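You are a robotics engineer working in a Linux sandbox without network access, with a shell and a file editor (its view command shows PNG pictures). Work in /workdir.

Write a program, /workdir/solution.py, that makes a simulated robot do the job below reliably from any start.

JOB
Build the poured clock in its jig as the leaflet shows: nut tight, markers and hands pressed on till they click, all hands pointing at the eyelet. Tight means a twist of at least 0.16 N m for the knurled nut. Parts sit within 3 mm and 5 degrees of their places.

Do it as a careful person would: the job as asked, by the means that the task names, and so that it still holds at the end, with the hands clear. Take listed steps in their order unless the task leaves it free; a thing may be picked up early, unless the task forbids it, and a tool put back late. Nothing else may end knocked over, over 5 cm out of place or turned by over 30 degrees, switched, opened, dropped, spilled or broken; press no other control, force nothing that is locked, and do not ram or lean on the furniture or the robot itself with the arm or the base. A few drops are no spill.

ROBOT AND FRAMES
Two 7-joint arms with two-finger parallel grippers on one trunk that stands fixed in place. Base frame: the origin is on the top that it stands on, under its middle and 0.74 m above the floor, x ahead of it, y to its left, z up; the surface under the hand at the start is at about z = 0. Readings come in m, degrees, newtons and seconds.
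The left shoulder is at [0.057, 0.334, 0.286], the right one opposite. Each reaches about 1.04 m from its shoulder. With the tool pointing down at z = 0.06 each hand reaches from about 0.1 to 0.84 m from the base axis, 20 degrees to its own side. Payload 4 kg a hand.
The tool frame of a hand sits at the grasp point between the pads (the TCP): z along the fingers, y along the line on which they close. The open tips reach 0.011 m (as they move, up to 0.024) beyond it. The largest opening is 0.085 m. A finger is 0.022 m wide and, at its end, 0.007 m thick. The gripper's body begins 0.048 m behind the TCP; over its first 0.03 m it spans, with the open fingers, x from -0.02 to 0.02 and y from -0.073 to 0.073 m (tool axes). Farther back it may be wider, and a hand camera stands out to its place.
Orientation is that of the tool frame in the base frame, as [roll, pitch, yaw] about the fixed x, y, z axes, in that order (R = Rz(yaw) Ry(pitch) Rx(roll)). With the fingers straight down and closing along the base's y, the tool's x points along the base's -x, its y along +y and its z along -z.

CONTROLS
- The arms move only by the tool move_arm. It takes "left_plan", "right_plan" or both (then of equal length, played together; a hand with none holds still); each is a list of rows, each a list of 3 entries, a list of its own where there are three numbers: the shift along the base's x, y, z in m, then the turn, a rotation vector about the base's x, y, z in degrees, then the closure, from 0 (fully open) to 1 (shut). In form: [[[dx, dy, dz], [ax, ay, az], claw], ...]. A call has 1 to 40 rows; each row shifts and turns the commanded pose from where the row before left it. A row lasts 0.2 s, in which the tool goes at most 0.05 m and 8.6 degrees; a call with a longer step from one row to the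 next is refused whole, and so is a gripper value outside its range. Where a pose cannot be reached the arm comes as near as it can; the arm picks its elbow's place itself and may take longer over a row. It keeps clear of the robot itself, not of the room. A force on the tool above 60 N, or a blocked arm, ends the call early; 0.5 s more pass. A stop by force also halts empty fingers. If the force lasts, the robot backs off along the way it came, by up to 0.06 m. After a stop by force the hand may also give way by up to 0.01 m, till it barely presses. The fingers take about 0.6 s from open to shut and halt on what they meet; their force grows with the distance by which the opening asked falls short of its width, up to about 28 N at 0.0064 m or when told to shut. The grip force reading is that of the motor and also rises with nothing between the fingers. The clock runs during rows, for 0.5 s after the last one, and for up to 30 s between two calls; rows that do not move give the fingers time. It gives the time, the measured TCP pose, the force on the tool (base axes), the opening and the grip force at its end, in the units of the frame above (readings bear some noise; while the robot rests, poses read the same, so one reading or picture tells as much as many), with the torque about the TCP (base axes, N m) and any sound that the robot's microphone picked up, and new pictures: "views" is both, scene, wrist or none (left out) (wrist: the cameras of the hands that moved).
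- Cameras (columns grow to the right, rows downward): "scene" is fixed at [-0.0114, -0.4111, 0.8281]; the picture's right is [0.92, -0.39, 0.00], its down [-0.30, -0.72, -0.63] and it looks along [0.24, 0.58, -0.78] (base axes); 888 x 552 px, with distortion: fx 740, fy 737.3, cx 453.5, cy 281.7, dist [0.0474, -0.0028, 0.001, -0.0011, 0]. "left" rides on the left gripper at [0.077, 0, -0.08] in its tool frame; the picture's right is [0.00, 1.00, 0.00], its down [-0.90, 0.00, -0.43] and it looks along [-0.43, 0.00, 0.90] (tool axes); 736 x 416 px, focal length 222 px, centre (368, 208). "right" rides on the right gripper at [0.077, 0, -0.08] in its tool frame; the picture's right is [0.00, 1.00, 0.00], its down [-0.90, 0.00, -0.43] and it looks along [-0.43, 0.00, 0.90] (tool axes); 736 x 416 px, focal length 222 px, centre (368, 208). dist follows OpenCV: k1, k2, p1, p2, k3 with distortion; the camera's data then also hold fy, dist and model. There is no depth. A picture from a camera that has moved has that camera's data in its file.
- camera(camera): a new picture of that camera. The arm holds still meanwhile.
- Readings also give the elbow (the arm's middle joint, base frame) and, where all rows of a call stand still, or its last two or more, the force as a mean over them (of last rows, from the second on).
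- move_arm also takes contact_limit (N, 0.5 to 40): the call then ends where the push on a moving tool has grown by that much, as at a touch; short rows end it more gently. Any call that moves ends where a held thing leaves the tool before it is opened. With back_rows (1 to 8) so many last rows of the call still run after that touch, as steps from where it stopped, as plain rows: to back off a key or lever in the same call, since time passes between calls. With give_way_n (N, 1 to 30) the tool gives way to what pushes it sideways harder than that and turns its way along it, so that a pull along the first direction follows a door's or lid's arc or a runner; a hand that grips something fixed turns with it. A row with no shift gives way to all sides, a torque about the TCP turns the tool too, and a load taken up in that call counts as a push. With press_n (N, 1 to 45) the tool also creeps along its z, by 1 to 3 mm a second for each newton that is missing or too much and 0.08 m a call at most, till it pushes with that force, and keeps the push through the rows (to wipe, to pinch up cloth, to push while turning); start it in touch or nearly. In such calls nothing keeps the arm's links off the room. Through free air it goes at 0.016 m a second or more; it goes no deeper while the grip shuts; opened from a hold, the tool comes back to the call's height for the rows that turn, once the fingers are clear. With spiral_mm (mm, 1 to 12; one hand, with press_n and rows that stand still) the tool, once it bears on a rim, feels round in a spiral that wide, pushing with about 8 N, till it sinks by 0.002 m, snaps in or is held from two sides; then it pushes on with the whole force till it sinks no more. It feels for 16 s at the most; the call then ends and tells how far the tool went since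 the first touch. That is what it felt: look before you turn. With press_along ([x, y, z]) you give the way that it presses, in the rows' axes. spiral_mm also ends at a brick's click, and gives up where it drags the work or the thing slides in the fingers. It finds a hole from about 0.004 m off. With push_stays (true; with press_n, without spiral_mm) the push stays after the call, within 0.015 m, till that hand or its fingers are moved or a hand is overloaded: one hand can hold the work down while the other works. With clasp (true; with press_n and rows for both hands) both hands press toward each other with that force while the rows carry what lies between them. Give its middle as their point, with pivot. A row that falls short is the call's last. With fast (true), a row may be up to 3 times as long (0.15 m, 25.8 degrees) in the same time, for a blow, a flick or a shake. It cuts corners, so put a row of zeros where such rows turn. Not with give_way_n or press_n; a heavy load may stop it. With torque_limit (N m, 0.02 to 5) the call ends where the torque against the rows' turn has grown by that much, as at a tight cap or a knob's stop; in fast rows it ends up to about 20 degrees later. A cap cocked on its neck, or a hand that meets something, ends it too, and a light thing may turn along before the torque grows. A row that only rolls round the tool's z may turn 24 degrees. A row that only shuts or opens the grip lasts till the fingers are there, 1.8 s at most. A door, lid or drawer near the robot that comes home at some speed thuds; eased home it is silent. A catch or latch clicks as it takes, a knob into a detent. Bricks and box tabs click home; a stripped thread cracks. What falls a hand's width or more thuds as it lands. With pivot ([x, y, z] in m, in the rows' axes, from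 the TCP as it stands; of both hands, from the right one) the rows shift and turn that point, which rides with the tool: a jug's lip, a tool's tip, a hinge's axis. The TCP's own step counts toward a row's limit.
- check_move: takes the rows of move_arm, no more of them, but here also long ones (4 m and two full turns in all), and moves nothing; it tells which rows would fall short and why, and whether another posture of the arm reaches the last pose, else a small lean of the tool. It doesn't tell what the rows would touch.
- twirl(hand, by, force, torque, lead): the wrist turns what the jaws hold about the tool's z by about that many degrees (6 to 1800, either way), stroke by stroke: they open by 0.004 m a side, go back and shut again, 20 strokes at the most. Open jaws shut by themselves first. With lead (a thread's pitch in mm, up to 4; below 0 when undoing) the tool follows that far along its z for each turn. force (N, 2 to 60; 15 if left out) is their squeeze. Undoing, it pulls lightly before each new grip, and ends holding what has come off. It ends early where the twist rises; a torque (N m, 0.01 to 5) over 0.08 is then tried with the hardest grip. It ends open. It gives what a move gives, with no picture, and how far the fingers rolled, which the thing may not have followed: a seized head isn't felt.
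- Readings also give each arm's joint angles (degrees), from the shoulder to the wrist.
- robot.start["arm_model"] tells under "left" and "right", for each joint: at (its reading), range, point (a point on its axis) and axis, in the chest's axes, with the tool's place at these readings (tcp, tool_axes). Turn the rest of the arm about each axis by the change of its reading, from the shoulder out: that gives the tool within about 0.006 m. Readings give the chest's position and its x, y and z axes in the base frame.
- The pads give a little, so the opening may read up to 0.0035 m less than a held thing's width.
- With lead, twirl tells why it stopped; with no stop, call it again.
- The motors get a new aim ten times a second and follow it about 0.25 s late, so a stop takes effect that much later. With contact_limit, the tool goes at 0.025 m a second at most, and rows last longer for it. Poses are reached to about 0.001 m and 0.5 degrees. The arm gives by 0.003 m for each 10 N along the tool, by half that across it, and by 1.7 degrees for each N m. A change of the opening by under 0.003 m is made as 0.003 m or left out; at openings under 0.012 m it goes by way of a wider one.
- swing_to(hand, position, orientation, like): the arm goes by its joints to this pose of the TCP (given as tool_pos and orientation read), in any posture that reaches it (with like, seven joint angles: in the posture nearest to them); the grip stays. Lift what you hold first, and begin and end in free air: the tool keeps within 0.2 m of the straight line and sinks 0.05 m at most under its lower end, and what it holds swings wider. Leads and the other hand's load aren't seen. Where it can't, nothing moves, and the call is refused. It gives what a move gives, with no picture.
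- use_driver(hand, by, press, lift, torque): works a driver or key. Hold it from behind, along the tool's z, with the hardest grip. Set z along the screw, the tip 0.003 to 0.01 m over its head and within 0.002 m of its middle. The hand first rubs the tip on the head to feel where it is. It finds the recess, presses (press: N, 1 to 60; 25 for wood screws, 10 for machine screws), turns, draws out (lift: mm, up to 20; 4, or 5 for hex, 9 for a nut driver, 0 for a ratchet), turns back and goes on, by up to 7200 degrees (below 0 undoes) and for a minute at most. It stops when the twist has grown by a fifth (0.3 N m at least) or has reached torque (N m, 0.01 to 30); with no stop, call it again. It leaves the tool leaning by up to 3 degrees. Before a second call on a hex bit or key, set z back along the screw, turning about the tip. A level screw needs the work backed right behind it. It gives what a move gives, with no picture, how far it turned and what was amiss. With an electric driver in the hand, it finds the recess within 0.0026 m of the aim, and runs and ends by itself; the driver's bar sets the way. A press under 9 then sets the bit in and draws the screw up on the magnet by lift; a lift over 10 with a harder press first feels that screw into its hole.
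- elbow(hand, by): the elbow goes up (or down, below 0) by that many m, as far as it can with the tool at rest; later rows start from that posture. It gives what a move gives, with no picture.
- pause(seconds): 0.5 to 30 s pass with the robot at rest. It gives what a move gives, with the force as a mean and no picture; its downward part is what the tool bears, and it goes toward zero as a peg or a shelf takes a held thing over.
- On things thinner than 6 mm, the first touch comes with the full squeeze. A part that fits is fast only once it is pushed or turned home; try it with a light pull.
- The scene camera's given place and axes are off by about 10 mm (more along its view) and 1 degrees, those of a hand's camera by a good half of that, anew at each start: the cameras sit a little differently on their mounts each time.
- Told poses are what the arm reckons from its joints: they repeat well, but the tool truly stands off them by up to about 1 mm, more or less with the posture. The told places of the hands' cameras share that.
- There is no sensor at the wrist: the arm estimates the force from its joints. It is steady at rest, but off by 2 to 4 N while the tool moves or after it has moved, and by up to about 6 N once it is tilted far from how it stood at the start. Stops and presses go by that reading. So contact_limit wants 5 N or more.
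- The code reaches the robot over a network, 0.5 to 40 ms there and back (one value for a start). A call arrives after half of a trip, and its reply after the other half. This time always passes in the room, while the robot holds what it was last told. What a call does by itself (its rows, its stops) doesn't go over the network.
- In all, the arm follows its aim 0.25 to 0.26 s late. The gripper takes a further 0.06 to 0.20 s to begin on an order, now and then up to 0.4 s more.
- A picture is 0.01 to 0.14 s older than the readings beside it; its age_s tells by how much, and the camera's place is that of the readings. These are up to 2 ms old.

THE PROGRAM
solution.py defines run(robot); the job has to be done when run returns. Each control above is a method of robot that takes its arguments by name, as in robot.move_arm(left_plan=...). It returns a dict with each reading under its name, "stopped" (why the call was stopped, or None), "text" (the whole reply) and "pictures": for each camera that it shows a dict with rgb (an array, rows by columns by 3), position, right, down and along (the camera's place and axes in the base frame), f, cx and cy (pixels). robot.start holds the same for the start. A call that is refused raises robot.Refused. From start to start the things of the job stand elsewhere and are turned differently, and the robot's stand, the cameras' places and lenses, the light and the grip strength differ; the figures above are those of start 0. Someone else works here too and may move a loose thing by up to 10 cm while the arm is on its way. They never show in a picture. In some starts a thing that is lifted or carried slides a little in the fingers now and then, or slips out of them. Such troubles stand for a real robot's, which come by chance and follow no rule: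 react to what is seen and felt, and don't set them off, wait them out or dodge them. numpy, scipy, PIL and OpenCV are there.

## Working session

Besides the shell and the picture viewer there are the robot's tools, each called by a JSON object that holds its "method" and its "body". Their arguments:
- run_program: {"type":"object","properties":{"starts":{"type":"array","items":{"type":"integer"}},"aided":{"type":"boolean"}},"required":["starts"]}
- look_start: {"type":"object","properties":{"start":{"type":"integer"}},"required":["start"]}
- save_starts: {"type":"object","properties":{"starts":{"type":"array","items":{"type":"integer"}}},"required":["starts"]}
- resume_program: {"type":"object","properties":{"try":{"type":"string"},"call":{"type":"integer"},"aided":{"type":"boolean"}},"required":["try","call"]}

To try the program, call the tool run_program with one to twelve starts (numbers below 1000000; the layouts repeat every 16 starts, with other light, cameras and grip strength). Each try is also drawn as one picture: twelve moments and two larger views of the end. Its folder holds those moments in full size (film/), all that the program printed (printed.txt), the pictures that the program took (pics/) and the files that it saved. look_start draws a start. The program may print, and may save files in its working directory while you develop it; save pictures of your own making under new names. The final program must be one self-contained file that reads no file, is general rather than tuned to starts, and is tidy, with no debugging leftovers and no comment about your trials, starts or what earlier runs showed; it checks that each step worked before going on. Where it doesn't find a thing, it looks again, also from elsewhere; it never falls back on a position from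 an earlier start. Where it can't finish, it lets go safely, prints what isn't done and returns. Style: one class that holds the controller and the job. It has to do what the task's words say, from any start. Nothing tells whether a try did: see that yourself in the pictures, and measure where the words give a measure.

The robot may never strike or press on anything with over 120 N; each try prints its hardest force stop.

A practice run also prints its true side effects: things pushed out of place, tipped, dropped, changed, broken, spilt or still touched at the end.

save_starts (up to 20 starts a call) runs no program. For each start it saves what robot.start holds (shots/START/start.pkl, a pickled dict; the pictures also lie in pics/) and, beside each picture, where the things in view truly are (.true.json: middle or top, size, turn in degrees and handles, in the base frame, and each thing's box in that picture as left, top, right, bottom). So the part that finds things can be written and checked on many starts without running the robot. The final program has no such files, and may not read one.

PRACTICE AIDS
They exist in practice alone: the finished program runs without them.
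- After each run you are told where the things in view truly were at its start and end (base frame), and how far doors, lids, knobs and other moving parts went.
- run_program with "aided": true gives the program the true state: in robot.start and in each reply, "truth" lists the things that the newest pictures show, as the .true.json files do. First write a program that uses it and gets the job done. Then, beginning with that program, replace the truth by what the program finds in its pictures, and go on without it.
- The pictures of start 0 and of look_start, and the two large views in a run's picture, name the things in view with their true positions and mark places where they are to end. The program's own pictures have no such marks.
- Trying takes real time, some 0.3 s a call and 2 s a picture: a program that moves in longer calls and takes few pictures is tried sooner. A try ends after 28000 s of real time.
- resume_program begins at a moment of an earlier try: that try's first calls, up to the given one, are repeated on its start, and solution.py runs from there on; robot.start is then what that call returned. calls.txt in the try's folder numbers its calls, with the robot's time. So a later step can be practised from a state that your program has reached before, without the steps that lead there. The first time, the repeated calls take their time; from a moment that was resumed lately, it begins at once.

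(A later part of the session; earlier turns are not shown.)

View /workdir/v/sc0.png

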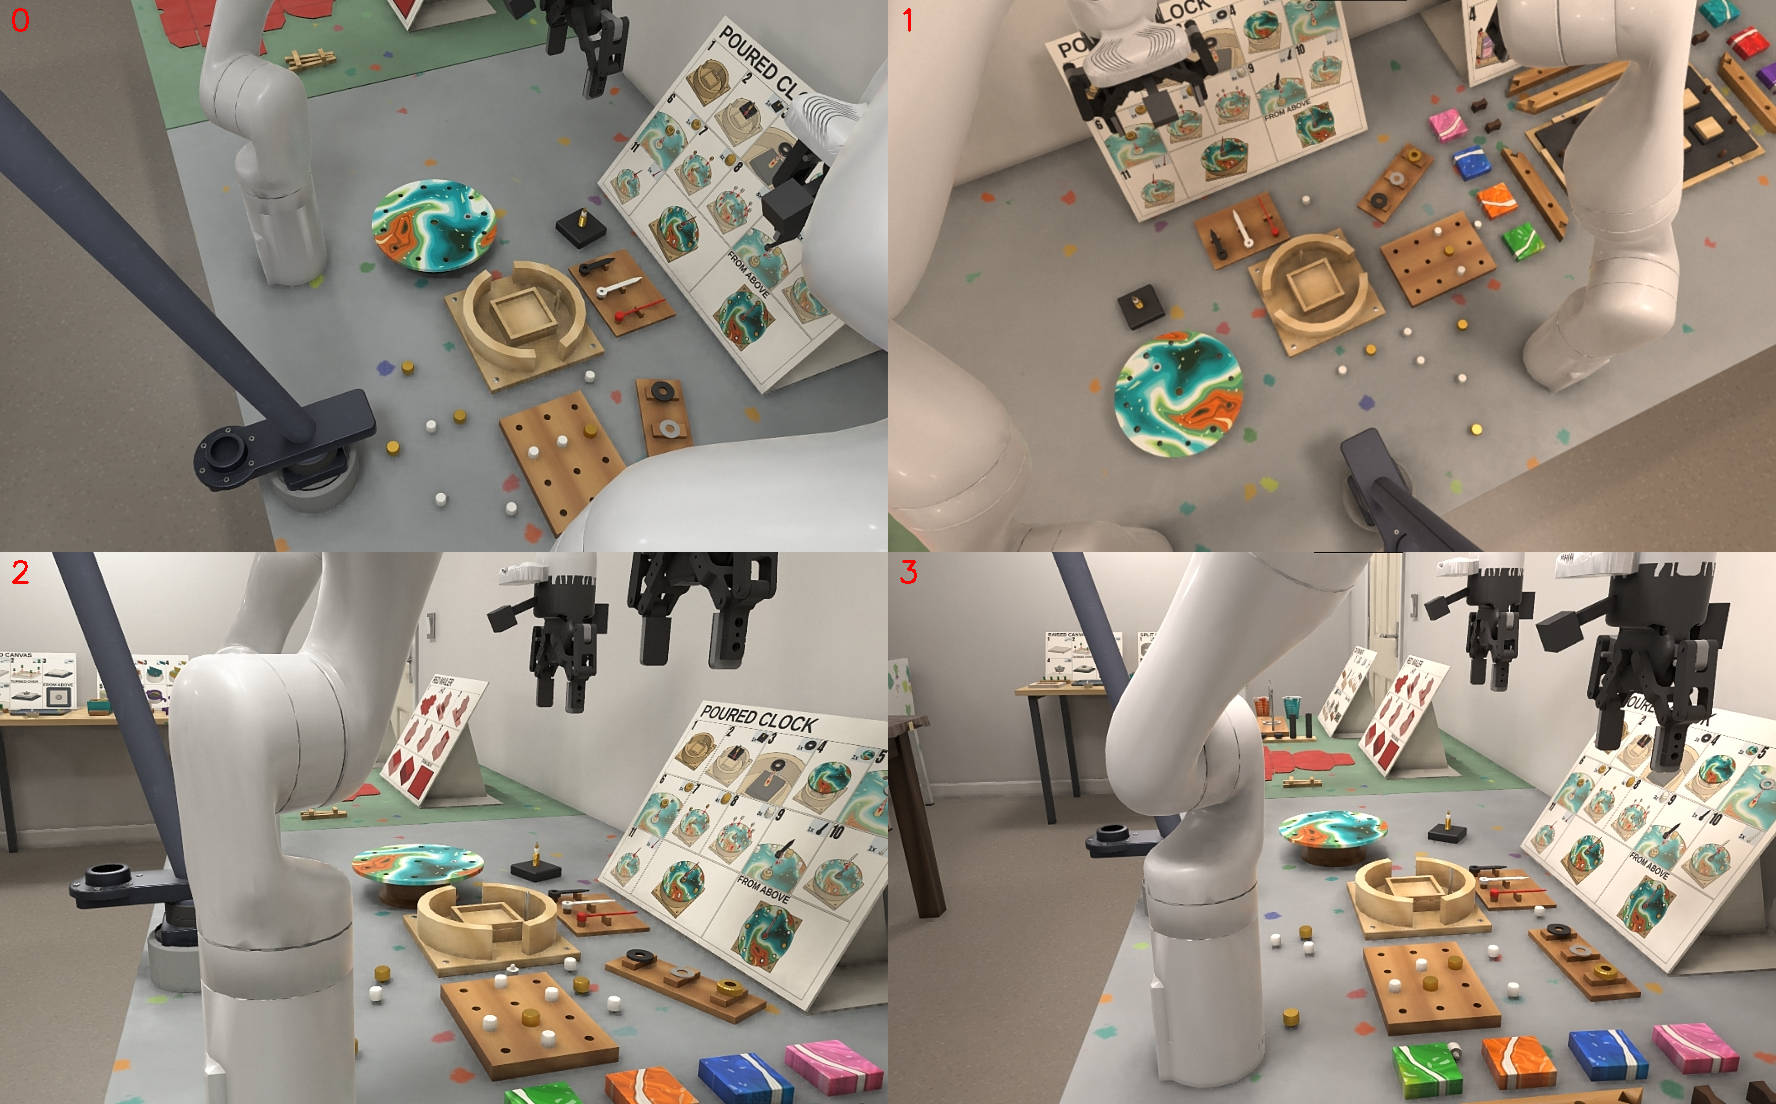

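View /workdir/v/sc1.png

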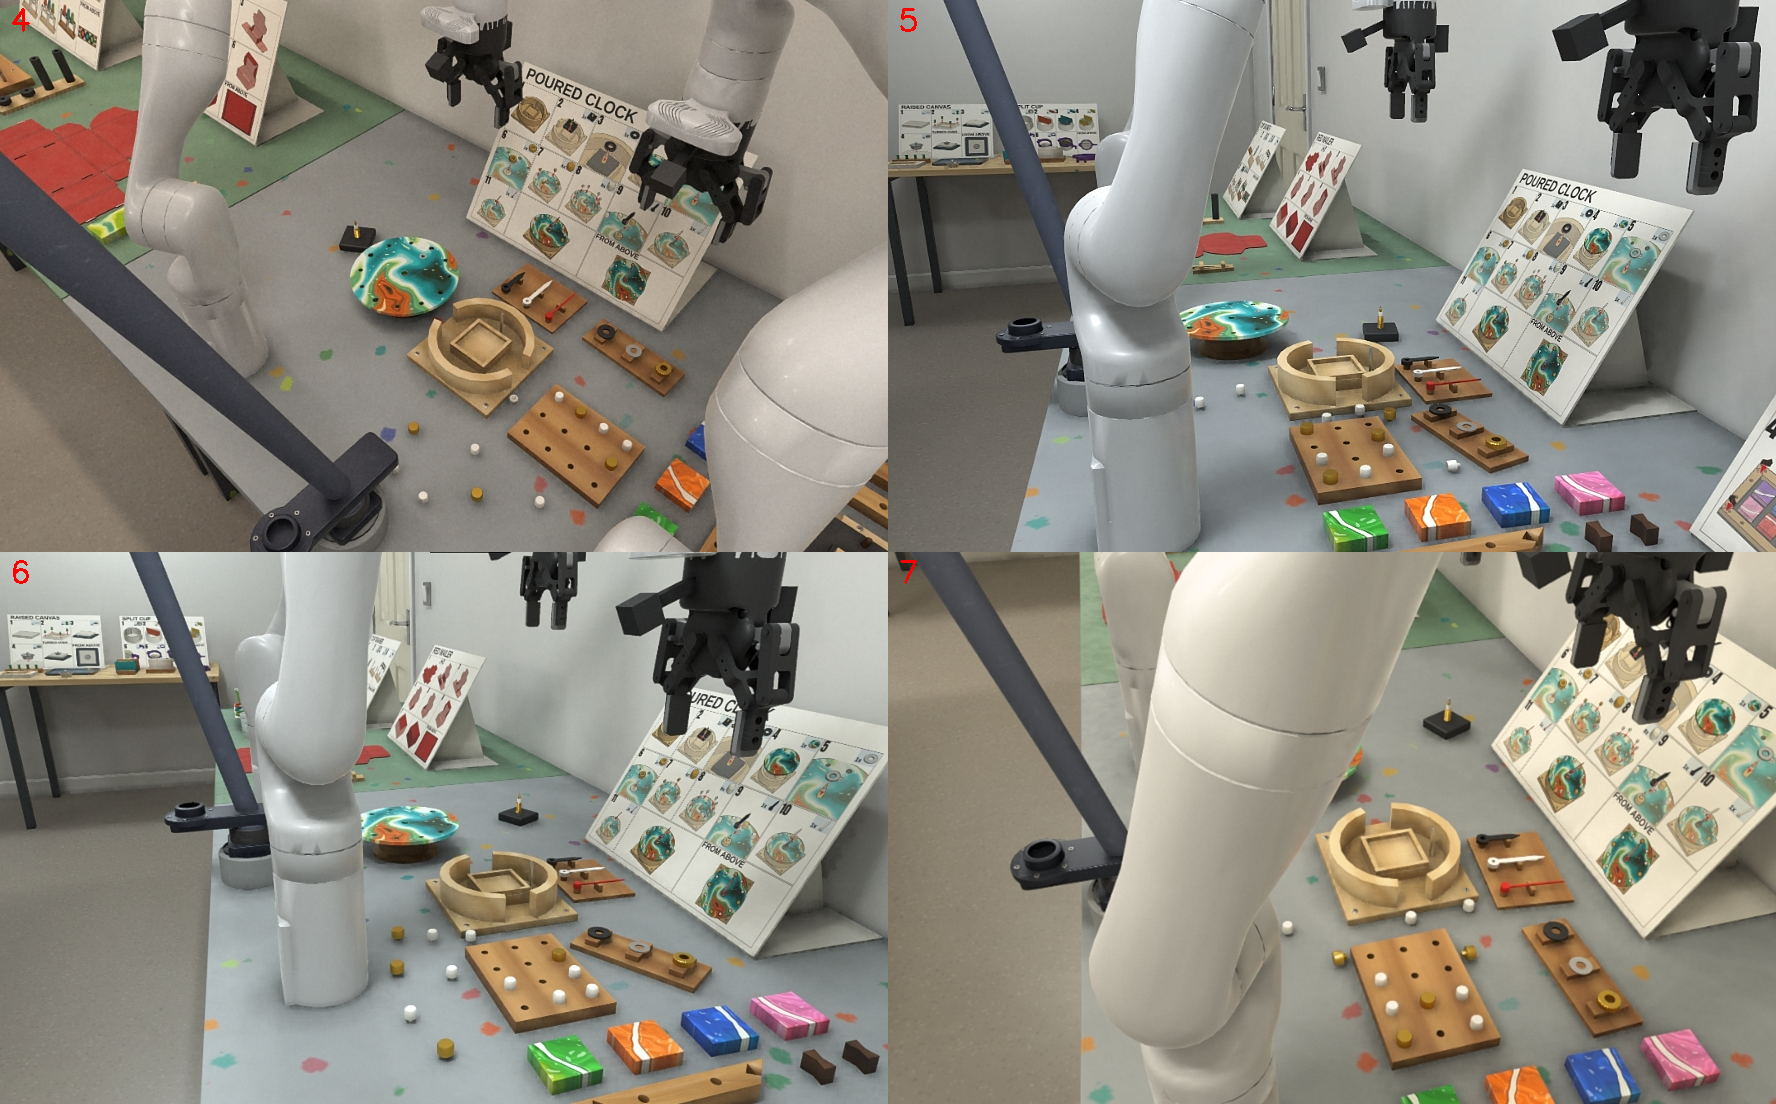

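View /workdir/v/sc2.png

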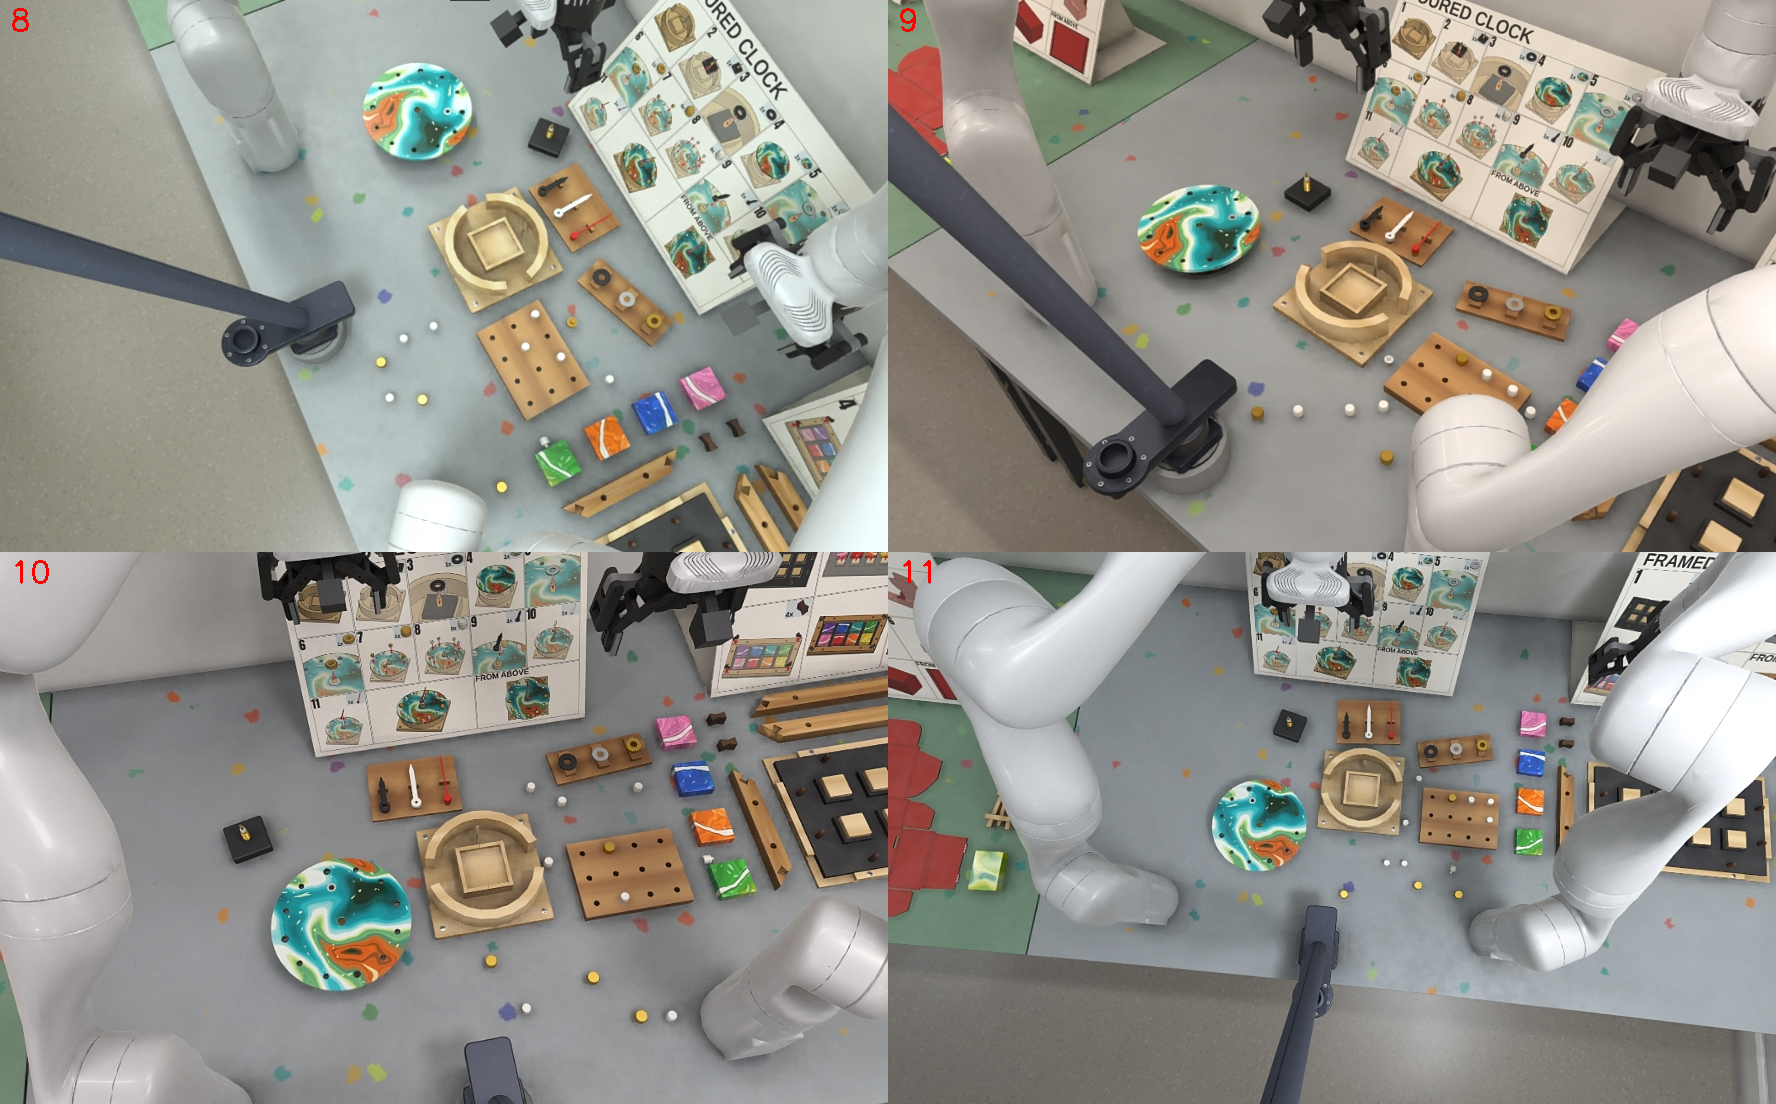

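View /workdir/v/sc3.png

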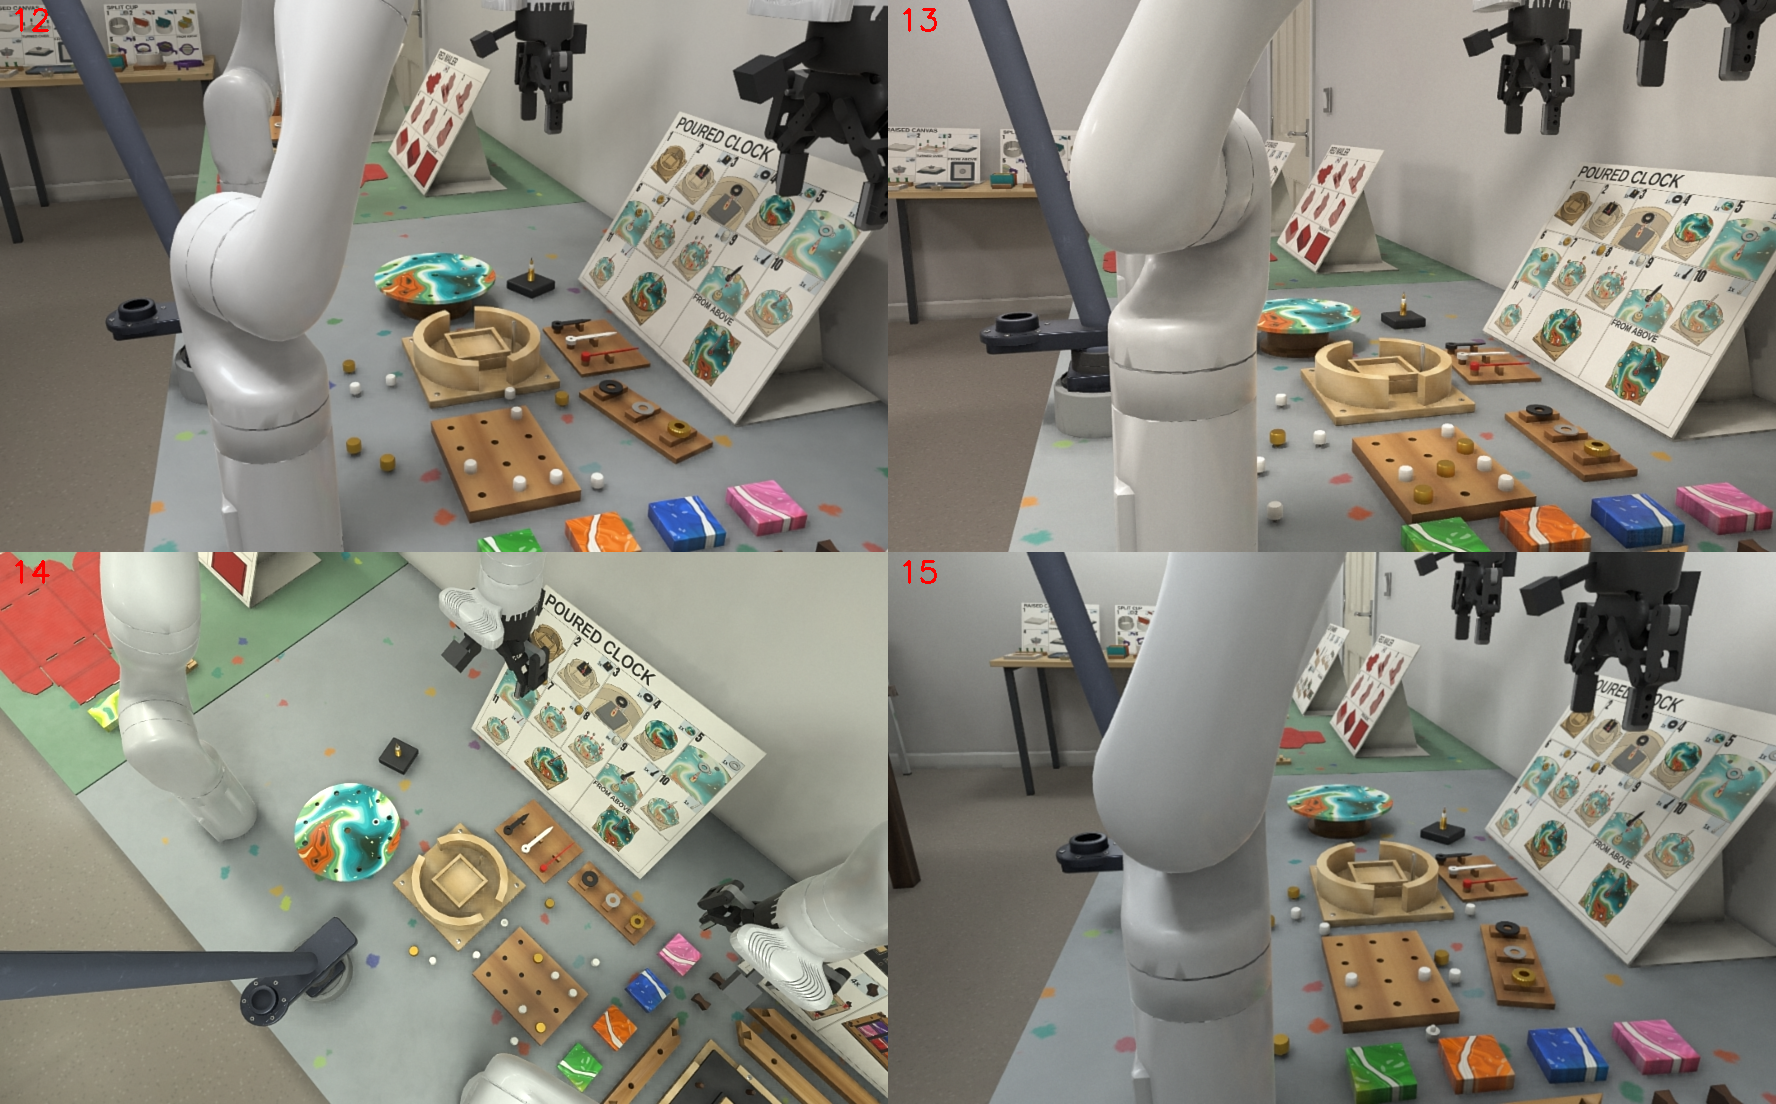

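```bash
cd /workdir; cat > tl.py <<'E'
import json,pickle
for s in range(16):
    T={}
    for c in ['scene','left','right']:
        for t in json.load(open(f'shots/{s}/pics/000_{c}.true.json'))['things']:
            T[(t['name'],tuple(t['centre']))]=t
    d=pickle.load(open(f'shots/{s}/start.pkl','rb'))
    print('==',s,d['left_tool_pos'],d['left_orientation'],d['right_tool_pos'],d['right_orientation'],d['chest position'],d['pictures']['left']['f'],d['pictures']['right']['f'],d['pictures']['left']['rgb'].shape)
    line=[]
    for k in sorted(T):
        t=T[k]; n=t['name']
        n={'clock movement':'MOV','poured clock face':'FACE','large hour marker':'L','small hour marker':'s','knurled nut':'NUT','rubber washer':'RW','steel washer':'SW'}.get(n,n)
        ex={a:b for a,b in t.items() if a not in('name','centre','size','yaw','tilt','foot_top_z','box')}
        line.append(f"{n}({t['centre'][0]*1000:.0f},{t['centre'][1]*1000:.0f},{t['centre'][2]*1000:.0f}"+(f" y{t['yaw']:.0f}" if n not in 'Ls' or t['tilt'] else '')+(f" T{t['tilt']}" if t['tilt'] else '')+(str(ex) if ex else '')+")")
    print(' '.join(line))
E
python3 tl.py
```

```text
== 0 [0.4071, 0.2138, 0.3203] [180.0, 0.0, -179.9] [0.4304, -0.1619, 0.3604] [180.0, 0.0, -180.0] [0.0, -0.0001, 0.2858] 221.5 221.5 (416, 736, 3)
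MOV(476,229,27 y13) NUT(388,-161,20 y-113) L(92,-10,8) L(147,91,8) L(182,0,8) L(318,-81,16) FACE(260,285,48 y-99) RW(430,-66,18 y-113) s(121,-90,8) s(145,1,8) s(191,-129,8) s(242,-81,16) s(280,-81,16) s(318,-157,16) s(359,-9,8) SW(409,-113,17 y-113)
== 1 [0.4555, 0.0636, 0.3684] [-180.0, -0.1, 180.0] [0.4083, -0.4161, 0.2933] [180.0, 0.0, 180.0] [-0.0, -0.0, 0.2859] 221.5 221.5 (416, 736, 3)
MOV(407,206,27 y92) L(17,-168,8) L(164,-228,8) L(189,-84,8) L(280,-269,16) FACE(244,195,48 y-71) RW(411,-210,18 y-62) s(92,-186,8) s(142,-144,8) s(180,-31,8) s(191,-147,8) s(242,-269,16) s(304,-336,8) s(318,-269,16) s(467,-103,8) SW(435,-256,17 y-62)
== 2 [0.4457, 0.1126, 0.2708] [180.0, 0.0, 180.0] [0.3719, -0.2708, 0.3353] [-180.0, 0.0, -180.0] [-0.0002, 0.0001, 0.2858] 221.5 221.5 (416, 736, 3)
MOV(474,228,27 y110) L(120,-209,8) L(176,-75,8) L(280,-219,16) L(362,-152,8) FACE(278,180,48 y-108) RW(447,-119,18 y-67) s(161,-119,8) s(242,-219,16) s(280,-257,16) s(280,-143,16) s(309,-101,8 y-50 T180) s(317,-182,16) s(373,-104,8) s(374,-198,8) SW(468,-167,17 y-67)
== 3 [0.4504, 0.0936, 0.2926] [179.9, 0.1, 180.0] [0.4429, -0.3153, 0.2732] [-180.0, 0.0, -180.0] [0.0, 0.0, 0.2858] 221.5 221.5 (416, 736, 3)
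MOV(445,237,27 y-35) L(133,-296,8) L(161,-116,8) L(280,-269,16) L(318,-231,16) FACE(232,176,48 y-63) RW(468,-167,18 y-88) s(124,-132,8) s(162,-156,8) s(242,-269,16) s(277,-365,6 y180 T90) s(280,-231,16) s(367,-277,8) s(375,-195,8) s(473,-98,8) SW(469,-219,17 y-88)
== 4 [0.4961, 0.222, 0.2881] [180.0, 0.1, -180.0] [0.4372, -0.1444, 0.321] [179.9, -0.1, -179.9] [-0.0, 0.0001, 0.286] 221.5 221.5 (416, 736, 3)
MOV(362,389,27 y-57) L(135,-98,8) L(149,32,8) L(285,-205,16) L(324,-130,16) FACE(330,231,48 y-84) RW(475,-75,18 y-94) s(85,-49,8) s(88,9,8) s(182,-165,8) s(182,-54,8) s(283,-42,8 y-109 T180) s(323,-206,16) s(323,-168,16) s(325,-92,16) SW(471,-127,17 y-94)
== 5 [0.4549, 0.0669, 0.369] [-180.0, -0.1, -180.0] [0.4677, -0.479, 0.3494] [-179.9, -0.1, 179.9] [-0.0001, -0.0004, 0.2858] 221.5 221.5 (416, 736, 3)
MOV(440,138,27 y-103) L(242,-307,16) L(242,-193,16) L(318,-231,16) L(355,-163,8) FACE(197,152,48 y-65) RW(415,-185,18 y-75) s(127,-64,8) s(184,-37,8) s(242,-269,16) s(275,-156,8) s(280,-307,16) s(318,-269,16) s(322,-143,8) s(384,-299,6 y-93 T90) SW(428,-235,17 y-75)
== 6 [0.4594, -0.0032, 0.3681] [179.9, -0.1, -180.0] [0.3892, -0.4919, 0.2935] [180.0, 0.0, 179.9] [0.0, -0.0001, 0.2858] 221.5 221.5 (416, 736, 3)
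MOV(486,124,27 y28) L(139,-337,8) L(149,-487,8) L(158,-258,8) L(318,-381,16) FACE(241,31,48 y-54) RW(390,-347,18 y-57) s(132,-425,8) s(195,-365,8) s(198,-276,8) s(242,-419,16) s(242,-293,8) s(280,-457,16) s(318,-457,16) s(318,-419,16) SW(418,-390,17 y-57)
== 7 [0.4285, 0.1663, 0.3468] [180.0, 0.0, 180.0] [0.4059, -0.2149, 0.3654] [179.9, 0.0, -179.9] [0.0, 0.0001, 0.2857] 221.5 221.5 (416, 736, 3)
MOV(505,306,27 y-66) NUT(458,-267,20 y-88) L(211,-131,8 y-90 T90) L(242,-257,16) L(280,-219,16) L(350,-161,8 y87 T90) FACE(245,224,48 y-86) RW(454,-163,18 y-88) s(164,-74,8) s(242,-219,16) s(242,-181,16) s(306,-95,8) s(318,-257,16) s(318,-219,16) s(379,-93,8) SW(456,-215,17 y-88)
== 8 [0.4441, 0.1193, 0.2829] [180.0, 0.0, 180.0] [0.4671, -0.2787, 0.3381] [-179.9, 0.1, -180.0] [-0.0003, -0.0001, 0.2858] 221.5 221.5 (416, 736, 3)
MOV(489,139,27 y41) L(74,-90,8) L(106,-169,8) L(156,-332,8) L(368,-162,8 y146 T180) FACE(301,261,48 y-119) RW(443,-119,18 y-70) s(64,-145,8) s(120,-71,8) s(170,-74,8) s(243,-305,7 y156 T104) s(282,-166,16) s(320,-127,16) s(323,-203,16) s(375,-265,8) SW(461,-168,17 y-70)
== 9 [0.3691, 0.0728, 0.3285] [180.0, 0.0, 180.0] [0.4367, -0.3238, 0.2945] [-179.8, 0.0, -179.9] [-0.0, 0.0, 0.2856] 221.5 221.5 (416, 736, 3)
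MOV(444,202,27 y-91) L(92,-25,8) L(147,-189,8) L(249,-305,8 y-113 T180) L(318,-181,16) FACE(256,246,48 y-121) RW(429,-135,18 y-72) s(127,-63,8) s(170,-112,8) s(201,-142,8) s(242,-219,16) s(263,-103,8 y162 T180) s(310,-289,8) s(318,-257,16) s(318,-219,16) SW(444,-185,17 y-72)
== 10 [0.536, 0.0888, 0.3238] [180.0, 0.1, 180.0] [0.3972, -0.2318, 0.3676] [180.0, 0.1, -180.0] [-0.0, 0.0, 0.2856] 221.5 221.5 (416, 736, 3)
MOV(427,268,27 y-77) L(84,-208,8) L(143,-161,8) L(189,-35,8) L(318,-231,16) FACE(265,149,48 y-81) RW(468,-209,18 y-85) s(78,-247,8) s(120,-66,8) s(242,-231,16) s(282,-368,6 y0 T90) s(316,-144,8) s(407,-186,8) s(411,-303,8) s(439,-147,8) SW(472,-261,17 y-85)
== 11 [0.4587, 0.0367, 0.3694] [-180.0, 0.0, -179.9] [0.4534, -0.433, 0.2835] [179.9, 0.0, 180.0] [0.0003, 0.0, 0.2855] 221.5 221.5 (416, 736, 3)
MOV(442,110,27 y-14) L(106,-35,8) L(127,-256,8) L(137,-177,8) L(318,-231,16) FACE(219,140,48 y-67) RW(412,-183,18 y-78) s(175,-243,6 y-115 T90) s(175,-113,8) s(178,-147,8) s(260,-143,8) s(280,-307,16) s(318,-307,16) s(318,-269,16) s(354,-163,8) SW(423,-233,17 y-78)
== 12 [0.4502, 0.0968, 0.2833] [180.0, 0.0, -179.8] [0.517, -0.3646, 0.3018] [-180.0, 0.1, -179.9] [0.0001, -0.0, 0.2856] 221.5 221.5 (416, 736, 3)
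MOV(467,155,27 y-153) L(136,-189,8) L(154,-20,8) L(165,-227,8) L(384,-166,8) FACE(308,140,48 y-79) RW(444,-170,18 y-73) s(154,-75,8) s(199,-69,8) s(242,-269,16) s(280,-307,16) s(318,-307,16) s(318,-193,16) s(329,-139,8) s(359,-313,8) SW(459,-220,17 y-73)
== 13 [0.5372, 0.0808, 0.3183] [-180.0, 0.0, 180.0] [0.4658, -0.28, 0.3621] [180.0, 0.1, 180.0] [0.0, 0.0, 0.286] 221.5 221.5 (416, 736, 3)
MOV(453,295,27 y-176) L(164,-114,8) L(253,-277,16) L(290,-238,16) L(328,-199,16) FACE(260,214,48 y-67) RW(447,-131,18 y-91) s(133,-256,8) s(135,-171,8) s(188,-14,8) s(204,-126,8) s(252,-239,16) s(327,-161,16) s(328,-237,16) s(329,-275,16) SW(446,-183,17 y-91)
== 14 [0.4533, 0.0773, 0.313] [-179.9, 0.1, -180.0] [0.3781, -0.3905, 0.315] [-179.9, 0.0, 180.0] [-0.0, 0.0001, 0.2858] 221.5 221.5 (416, 736, 3)
MOV(358,210,27 y17) L(130,-81,8) L(192,-307,16) L(268,-231,16) L(353,-181,8) FACE(185,143,48 y-115) RW(433,-200,18 y-91) s(142,-114,8) s(149,-293,8) s(192,-269,16) s(200,-157,8) s(268,-307,16) s(268,-269,16) s(273,-151,8 y106 T180) s(334,-301,8) SW(433,-252,17 y-91)
== 15 [0.4584, 0.2929, 0.3217] [-180.0, 0.0, 180.0] [0.4371, -0.1437, 0.2829] [-180.0, 0.0, 180.0] [-0.0, -0.0001, 0.2857] 221.5 221.5 (416, 736, 3)
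MOV(420,243,27 y-138) NUT(366,-189,20 y-105) L(115,-243,8) L(116,-21,8) L(153,52,8) L(300,-127,8) FACE(256,310,48 y-80) RW(392,-89,18 y-105) s(151,-6,8) s(181,-49,8) s(192,-169,16) s(254,-245,8 y160 T180) s(268,-169,16) s(303,-163,8) s(371,-24,8) SW(379,-139,17 y-105)
```

{"method": "look_start", "body": {"start": 10}}

```text
time: 0.0
left_tool_pos: [0.536, 0.0888, 0.3238]
left_orientation: [180.0, 0.1, 180.0]
left_ft_force: [0.0, 0.0, 0.0]
left_wrist_torque: [0.0, 0.0, 0.0]
left_grip_width: 0.0851
left_gripper_force: 0.0
left_joint angles: [13.7, 33.9, -26.6, 60.0, 14.5, 89.0, 143.5]
left_elbow: [0.2871, 0.2809, 0.6371]
right_tool_pos: [0.3972, -0.2318, 0.3676]
right_orientation: [180.0, 0.1, -180.0]
right_ft_force: [0.0, 0.0, 0.0]
right_wrist_torque: [0.0, 0.0, 0.0]
right_grip_width: 0.0851
right_gripper_force: 0.1
right_joint angles: [-41.3, 17.1, -75.6, 88.5, 16.5, 87.2, 145.6]
right_elbow: [0.1419, -0.4149, 0.6901]
chest position: [-0.0, 0.0, 0.2856]
chest axes: [[1.0, 0.0004, 0.0], [-0.0004, 1.0, 0.0], [0.0, 0.0, 1.0]]
pictures: runs/002_start10/pics/000_scene.png, runs/002_start10/pics/000_right.png, runs/002_start10/pics/000_left.png
```

View /workdir/runs/002_start10/pics/000_scene.png

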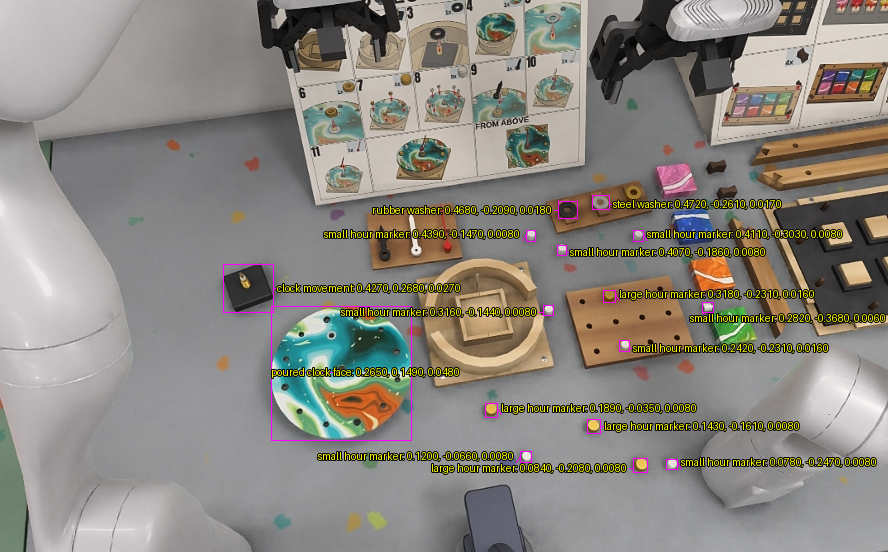

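```bash
cd /workdir; ls -R runs
```

```text
runs:
002_start10

runs/002_start10:
pics

runs/002_start10/pics:
000_left.json
000_left.png
000_right.json
000_right.png
000_scene.json
000_scene.png
```

```bash
cd /workdir; mkdir -p dev; cat > dev/base0.py <<'E'
import numpy as np, pickle, os, time, cv2
from scipy.spatial.transform import Rotation as Rot
np.set_printoptions(precision=4,suppress=True,linewidth=160)
def Rz(d): return Rot.from_euler('z',d,degrees=True).as_matrix()
def Ry(d): return Rot.from_euler('y',d,degrees=True).as_matrix()
def Rx(d): return Rot.from_euler('x',d,degrees=True).as_matrix()
DOWN=np.diag([-1.,1.,-1.])
CAM=np.array([0.077,0,-0.08]); ALONG=np.array([-0.429,0,0.9033])
class B:
    def __init__(s,robot):
        s.r=robot; s.st=robot.start; s.claw={'left':0.,'right':0.}; s.n=0; s.log=[]
    def pose(s,h):
        return np.array(s.st[h+'_tool_pos']),Rot.from_euler('xyz',s.st[h+'_orientation'],degrees=True).as_matrix()
    def go(s,h,p=None,R=None,claw=None,step=0.04,**kw):
        p0,R0=s.pose(h)
        p=p0 if p is None else np.array(p,float); R=R0 if R is None else R
        if claw is not None: s.claw[h]=claw
        d=p-p0; w=Rot.from_matrix(R@R0.T).as_rotvec(degrees=True)
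        n=int(max(1,np.ceil(np.linalg.norm(d)/step),np.ceil(np.linalg.norm(w)/8)))
        rows=[[list(d/n),list(w/n),s.claw[h]]]*n
        s.st=s.r.move_arm(**{h+'_plan':rows},**kw)
        p1,R1=s.pose(h)
        print('go',h,p,'err',(p1-p)*1000,round(np.degrees(Rot.from_matrix(R@R1.T).magnitude()),2),s.st['stopped'],s.st[h+'_joint angles'],s.st[h+'_grip_width'],s.st[h+'_ft_force'],s.st['time'])
        return s.st
    def look(s,h,tag=''):
        st=s.r.camera(camera=h)
        pic=dict(st['pictures'][h]); 
        pic['st']={k:v for k,v in s.st.items() if k!='pictures'}; pic['tag']=tag; pic['truth']=st.get('truth')
        s.log.append(pic)
        return pic
    def aim(s,target,R,dist):
        return np.array(target)-R@ALONG*dist-R@CAM
    def save(s):
        pickle.dump(s.log,open('log.pkl','wb'))
E
cat > dev/e1.py <<'E'
def run(robot):
    b=B(robot)
    print(os.getcwd(), os.listdir('.'))
    print([a for a in dir(robot) if not a.startswith('_')])
    print(robot.start.keys())
    print(robot.start.get('truth'))
    R=Ry(-28)@DOWN
    for y in (0.16,0.08,0.0):
        for (x,z) in ((0.67,0.18),(0.60,0.08)):
            b.go('left',b.aim([x,y,z],R,0.165),R)
            b.look('left')
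    print(b.st['text'])
    r=robot.camera(camera='left'); print(r.keys()); print(r['text'])
    b.save()
E
cat dev/base0.py dev/e1.py > solution.py
python3 - <<'E'
import pickle,numpy as np
d=pickle.load(open('/workdir/shots/0/start.pkl','rb'))
def ray(p,u,v): 
    r=p['right']*(u-p['cx'])/p['f']+p['down']*(v-p['cy'])/p['f']+p['along']; return r/np.linalg.norm(r)
def tri(a):
    A=0;b=0
    for p,u,v in a:
        r=ray(p,u,v);M=np.eye(3)-np.outer(r,r);A=A+M;b=b+M@p['position']
    return np.linalg.solve(A,b)
L=d['pictures']['left'];R=d['pictures']['right'];S=d['pictures']['scene']
print(tri([(L,417,221),(R,615,201),(S,598,184)]))
print(tri([(L,206,221),(R,393,201),(S,760,393)]))
print(tri([(R,736,372),(S,727,17)]))
print(tri([(L,400,353),(R,637,315),(S,710,82)]))
E
```

```text
[0.52317947 0.29536747 0.04223408]
[ 0.54404002 -0.11364356  0.00133824]
[0.62245491 0.23099624 0.30806698]
[0.65708274 0.25678715 0.19782534]
```

```bash
cd /workdir; cat > dev/e1.py <<'E'
def run(robot):
    b=B(robot)
    print(os.getcwd(), os.listdir('.'))
    print([a for a in dir(robot) if not a.startswith('_')])
    print(robot.start.keys())
    print(robot.start.get('truth'))
    R=Ry(-35)@DOWN
    for y in (0.21,0.10,-0.01):
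        for z in (0.22,0.15):
            b.go('left',b.aim([0.545+z/1.77,y,z],R,0.16),R)
            b.look('left')
    print(b.st['text'])
    r=robot.camera(camera='left'); print(r.keys()); print(r['text'])
    b.save()
E
cat dev/base0.py dev/e1.py > solution.py
```

```text
(no output)
```

{"method": "run_program", "body": {"starts": [0], "aided": true}}

```text
start 0: the program ran to its end; ended at 8 s after 13 calls; force stops 0; side effects: none; picture: runs/003_start0/film.png
truly, at the start (base frame, m): clock movement middle [0.476, 0.229, 0.027], turned 13.0 degrees; poured clock face middle [0.26, 0.285, 0.048], turned -99.0 degrees; rubber washer middle [0.43, -0.066, 0.018], turned -113.0 degrees; steel washer middle [0.409, -0.113, 0.017], turned -113.0 degrees; large hour marker middle [0.147, 0.091, 0.008], turned 172.0 degrees; small hour marker middle [0.28, -0.081, 0.016], turned -90.0 degrees; small hour marker middle [0.191, -0.129, 0.008], turned -71.0 degrees; large hour marker middle [0.182, 0.0, 0.008], turned 153.0 degrees; small hour marker middle [0.359, -0.009, 0.008], turned 158.0 degrees; small hour marker middle [0.242, -0.081, 0.016], turned -90.0 degrees; large hour marker middle [0.092, -0.01, 0.008], turned -142.0 degrees; small hour marker middle [0.318, -0.157, 0.016], turned -90.0 degrees; small hour marker middle [0.145, 0.001, 0.008], turned 3.0 degrees; large hour marker middle [0.318, -0.081, 0.016], turned -90.0 degrees; small hour marker middle [0.121, -0.09, 0.008], turned -78.0 degrees; knurled nut middle [0.388, -0.161, 0.02], turned -113.0 degrees
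truly, at the end (base frame, m): clock movement middle [0.476, 0.229, 0.027], turned 13.0 degrees; poured clock face middle [0.26, 0.285, 0.048], turned -99.0 degrees; rubber washer middle [0.43, -0.066, 0.018], turned -113.0 degrees; steel washer middle [0.409, -0.113, 0.017], turned -113.0 degrees; large hour marker middle [0.147, 0.091, 0.008], turned 172.0 degrees; small hour marker middle [0.28, -0.081, 0.016], turned -90.0 degrees; small hour marker middle [0.191, -0.129, 0.008], turned -71.0 degrees; large hour marker middle [0.182, 0.0, 0.008], turned 153.0 degrees; small hour marker middle [0.359, -0.009, 0.008], turned 158.0 degrees; small hour marker middle [0.242, -0.081, 0.016], turned -90.0 degrees; large hour marker middle [0.092, -0.01, 0.008], turned -142.0 degrees; small hour marker middle [0.318, -0.157, 0.016], turned -90.0 degrees; small hour marker middle [0.145, 0.001, 0.008], turned 3.0 degrees; large hour marker middle [0.318, -0.081, 0.016], turned -90.0 degrees; small hour marker middle [0.121, -0.09, 0.008], turned -78.0 degrees; knurled nut middle [0.388, -0.161, 0.02], turned -113.0 degrees
.0, 'tilt': 0, 'foot_top_z': [0.0, 0.015]}, {'name': 'small hour marker', 'centre': [0.318, -0.157, 0.016], 'size': [0.012, 0.012, 0.015], 'yaw': -90.0, 'tilt': 0, 'foot_top_z': [0.009, 0.024]}, {'name': 'small hour marker', 'centre': [0.145, 0.001, 0.008], 'size': [0.012, 0.012, 0.015], 'yaw': 3.0, 'tilt': 0, 'foot_top_z': [0.0, 0.015]}, {'name': 'large hour marker', 'centre': [0.318, -0.081, 0.016], 'size': [0.016, 0.016, 0.015], 'yaw': -90.0, 'tilt': 0, 'foot_top_z': [0.009, 0.024]}, {'name': 'small hour marker', 'centre': [0.121, -0.09, 0.008], 'size': [0.012, 0.012, 0.015], 'yaw': -78.0, 'tilt': 0, 'foot_top_z': [0.0, 0.015]}, {'name': 'knurled nut',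 'centre': [0.388, -0.161, 0.02], 'size': [0.023, 0.023, 0.008], 'yaw': -113.0, 'tilt': 0, 'foot_top_z': [0.016, 0.024]}]
go left [0.6391 0.21   0.2777] err [-0.1302 -0.5    -0.5533] 0.39 None [-24.3, 34.5, -64.5, 97.0, 66.5, 50.3, 114.9] 0.0851 [0.1, -1.9, 1.2] 1.9
go left [0.5996 0.21   0.2077] err [0.2179 0.5    1.3467] 0.4 None [-20.9, 33.3, -57.0, 110.9, 79.2, 41.0, 95.8] 0.0851 [0.8, -0.7, 0.6] 2.9
go left [0.6391 0.1    0.2777] err [-0.0302 -0.8    -0.6533] 0.36 None [-4.8, 37.8, -58.9, 88.6, 68.5, 58.4, 105.7] 0.0851 [1.1, -0.9, 1.9] 4.2
go left [0.5996 0.1    0.2077] err [-0.6821  1.1     0.2467] 0.32 None [-3.1, 38.2, -55.0, 102.4, 78.3, 51.3, 89.6] 0.0851 [0.1, -2.7, 0.8] 5.1
go left [ 0.6391 -0.01    0.2777] err [ 0.3698  0.     -1.1533] 0.33 None [12.4, 44.5, -55.5, 75.2, 70.8, 67.4, 102.4] 0.0851 [1.0, -1.7, 1.7] 6.6
go left [ 0.5996 -0.01    0.2077] err [-0.0821 -1.      1.1467] 0.47 None [13.4, 44.9, -52.6, 88.7, 77.3, 61.0, 87.9] 0.0851 [0.9, -1.8, 1.8] 7.5
time: 7.5
left_tool_pos: [0.5995, -0.011, 0.2088]
left_orientation: [-179.7, 35.3, 179.9]
left_ft_force: [0.9, -1.8, 1.8]
left_wrist_torque: [0.2, 0.35, 0.21]
left_grip_width: 0.0851
left_gripper_force: 0.1
left_joint angles: [13.4, 44.9, -52.6, 88.7, 77.3, 61.0, 87.9]
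left_elbow: [0.3471, 0.269, 0.587]
right_tool_pos: [0.4304, -0.1619, 0.3604]
right_orientation: [180.0, 0.0, -180.0]
right_ft_force: [-0.4, -0.2, -0.2]
right_wrist_torque: [0.02, -0.06, -0.01]
right_grip_width: 0.0851
right_gripper_force: 0.1
right_joint angles: [-8.2, 17.9, -45.6, 80.9, 12.7, 86.4, 143.2]
right_elbow: [0.183, -0.355, 0.6879]
left joints allow a turn about the tool's z of: [80.0, -360.0]
chest position: [0.0, -0.0001, 0.2858]
chest axes: [[1.0, 0.0, 0.0], [0.0, 1.0, 0.0], [0.0, 0.0, 1.0]]
dict_keys(['stopped', 'text', 'taken', 'truth', 'pictures'])
taken
```

```bash
cd /workdir; ls -R runs/003_start0; cat runs/003_start0/calls.txt; head -c 1200 runs/003_start0/printed.txt; python3 -c "
import cv2,glob,numpy as np
f=sorted(glob.glob('runs/003_start0/pics/*left.png'))
print(f)
ims=[cv2.rotate(cv2.imread(x),cv2.ROTATE_180) for x in f[-7:-1]]
cv2.imwrite('v/a.png',np.vstack([np.hstack(ims[i:i+2]) for i in (0,2,4)]))
"
```

```text
runs/003_start0:
calls.txt
film
film.png
log.pkl
pics
printed.txt
solution.py

runs/003_start0/film:
00_0s.png
01_0s.png
02_0s.png
03_5s.png
04_5s.png
05_5s.png
06_5s.png
07_5s.png
08_5s.png
09_8s.png
10_8s.png
11_8s.png

runs/003_start0/pics:
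000_left.json
000_left.png
000_right.json
000_right.png
000_scene.json
000_scene.png
002_left.json
002_left.png
004_left.json
004_left.png
006_left.json
006_left.png
009_left.json
009_left.png
011_left.json
011_left.png
013_left.json
013_left.png
014_left.json
014_left.png
1 1.9 s move_arm
2 1.9 s camera
3 2.9 s move_arm
4 2.9 s camera
5 4.2 s move_arm
6 4.2 s camera
7 5.1 s move_arm
8 5.1 s camera
9 6.6 s move_arm
10 6.6 s camera
11 7.5 s move_arm
12 7.5 s camera
13 7.5 s camera
/workdir/runs/003_start0 ['.link', 'solution.py', 'printed.txt', 'pics']
['Refused', 'start']
dict_keys(['stopped', 'text', 'time', 'left_tool_pos', 'left_orientation', 'left_ft_force', 'left_wrist_torque', 'left_grip_width', 'left_gripper_force', 'left_joint angles', 'left_elbow', 'right_tool_pos', 'right_orientation', 'right_ft_force', 'right_wrist_torque', 'right_grip_width', 'right_gripper_force', 'right_joint angles', 'right_elbow', 'chest position', 'chest axes', 'truth', 'pictures', 'arm_model'])
[{'name': 'clock movement', 'centre': [0.476, 0.229, 0.027], 'size': [0.056, 0.056, 0.055], 'yaw': 13.0, 'tilt': 0, 'foot_top_z': [0.0, 0.055]}, {'name': 'poured clock face', 'centre': [0.26, 0.285, 0.048], 'size': [0.18, 0.18, 0.006], 'yaw': -99.0, 'tilt': 0, 'foot_top_z': [0.045, 0.051]}, {'name': 'rubber washer', 'centre': [0.43, -0.066, 0.018], 'size': [0.027, 0.027, 0.003], 'yaw': -113.0, 'tilt': 0, 'foot_top_z': [0.016, 0.019]}, {'name': 'steel washer', 'centre': [0.409, -0.113, 0.017], 'size': [0.023, 0.023, 0.002], 'yaw': -113.0, 'tilt': 0, 'foot_top_z': [0.016, 0.018]}, {'name': 'large hour marker', 'centre': [0.147, 0.091, 0.008], 'size': [0.016, 0.016, 0.015], 'yaw': 172.['runs/003_start0/pics/000_left.png', 'runs/003_start0/pics/002_left.png', 'runs/003_start0/pics/004_left.png', 'runs/003_start0/pics/006_left.png',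 'runs/003_start0/pics/009_left.png', 'runs/003_start0/pics/011_left.png', 'runs/003_start0/pics/013_left.png', 'runs/003_start0/pics/014_left.png']
```

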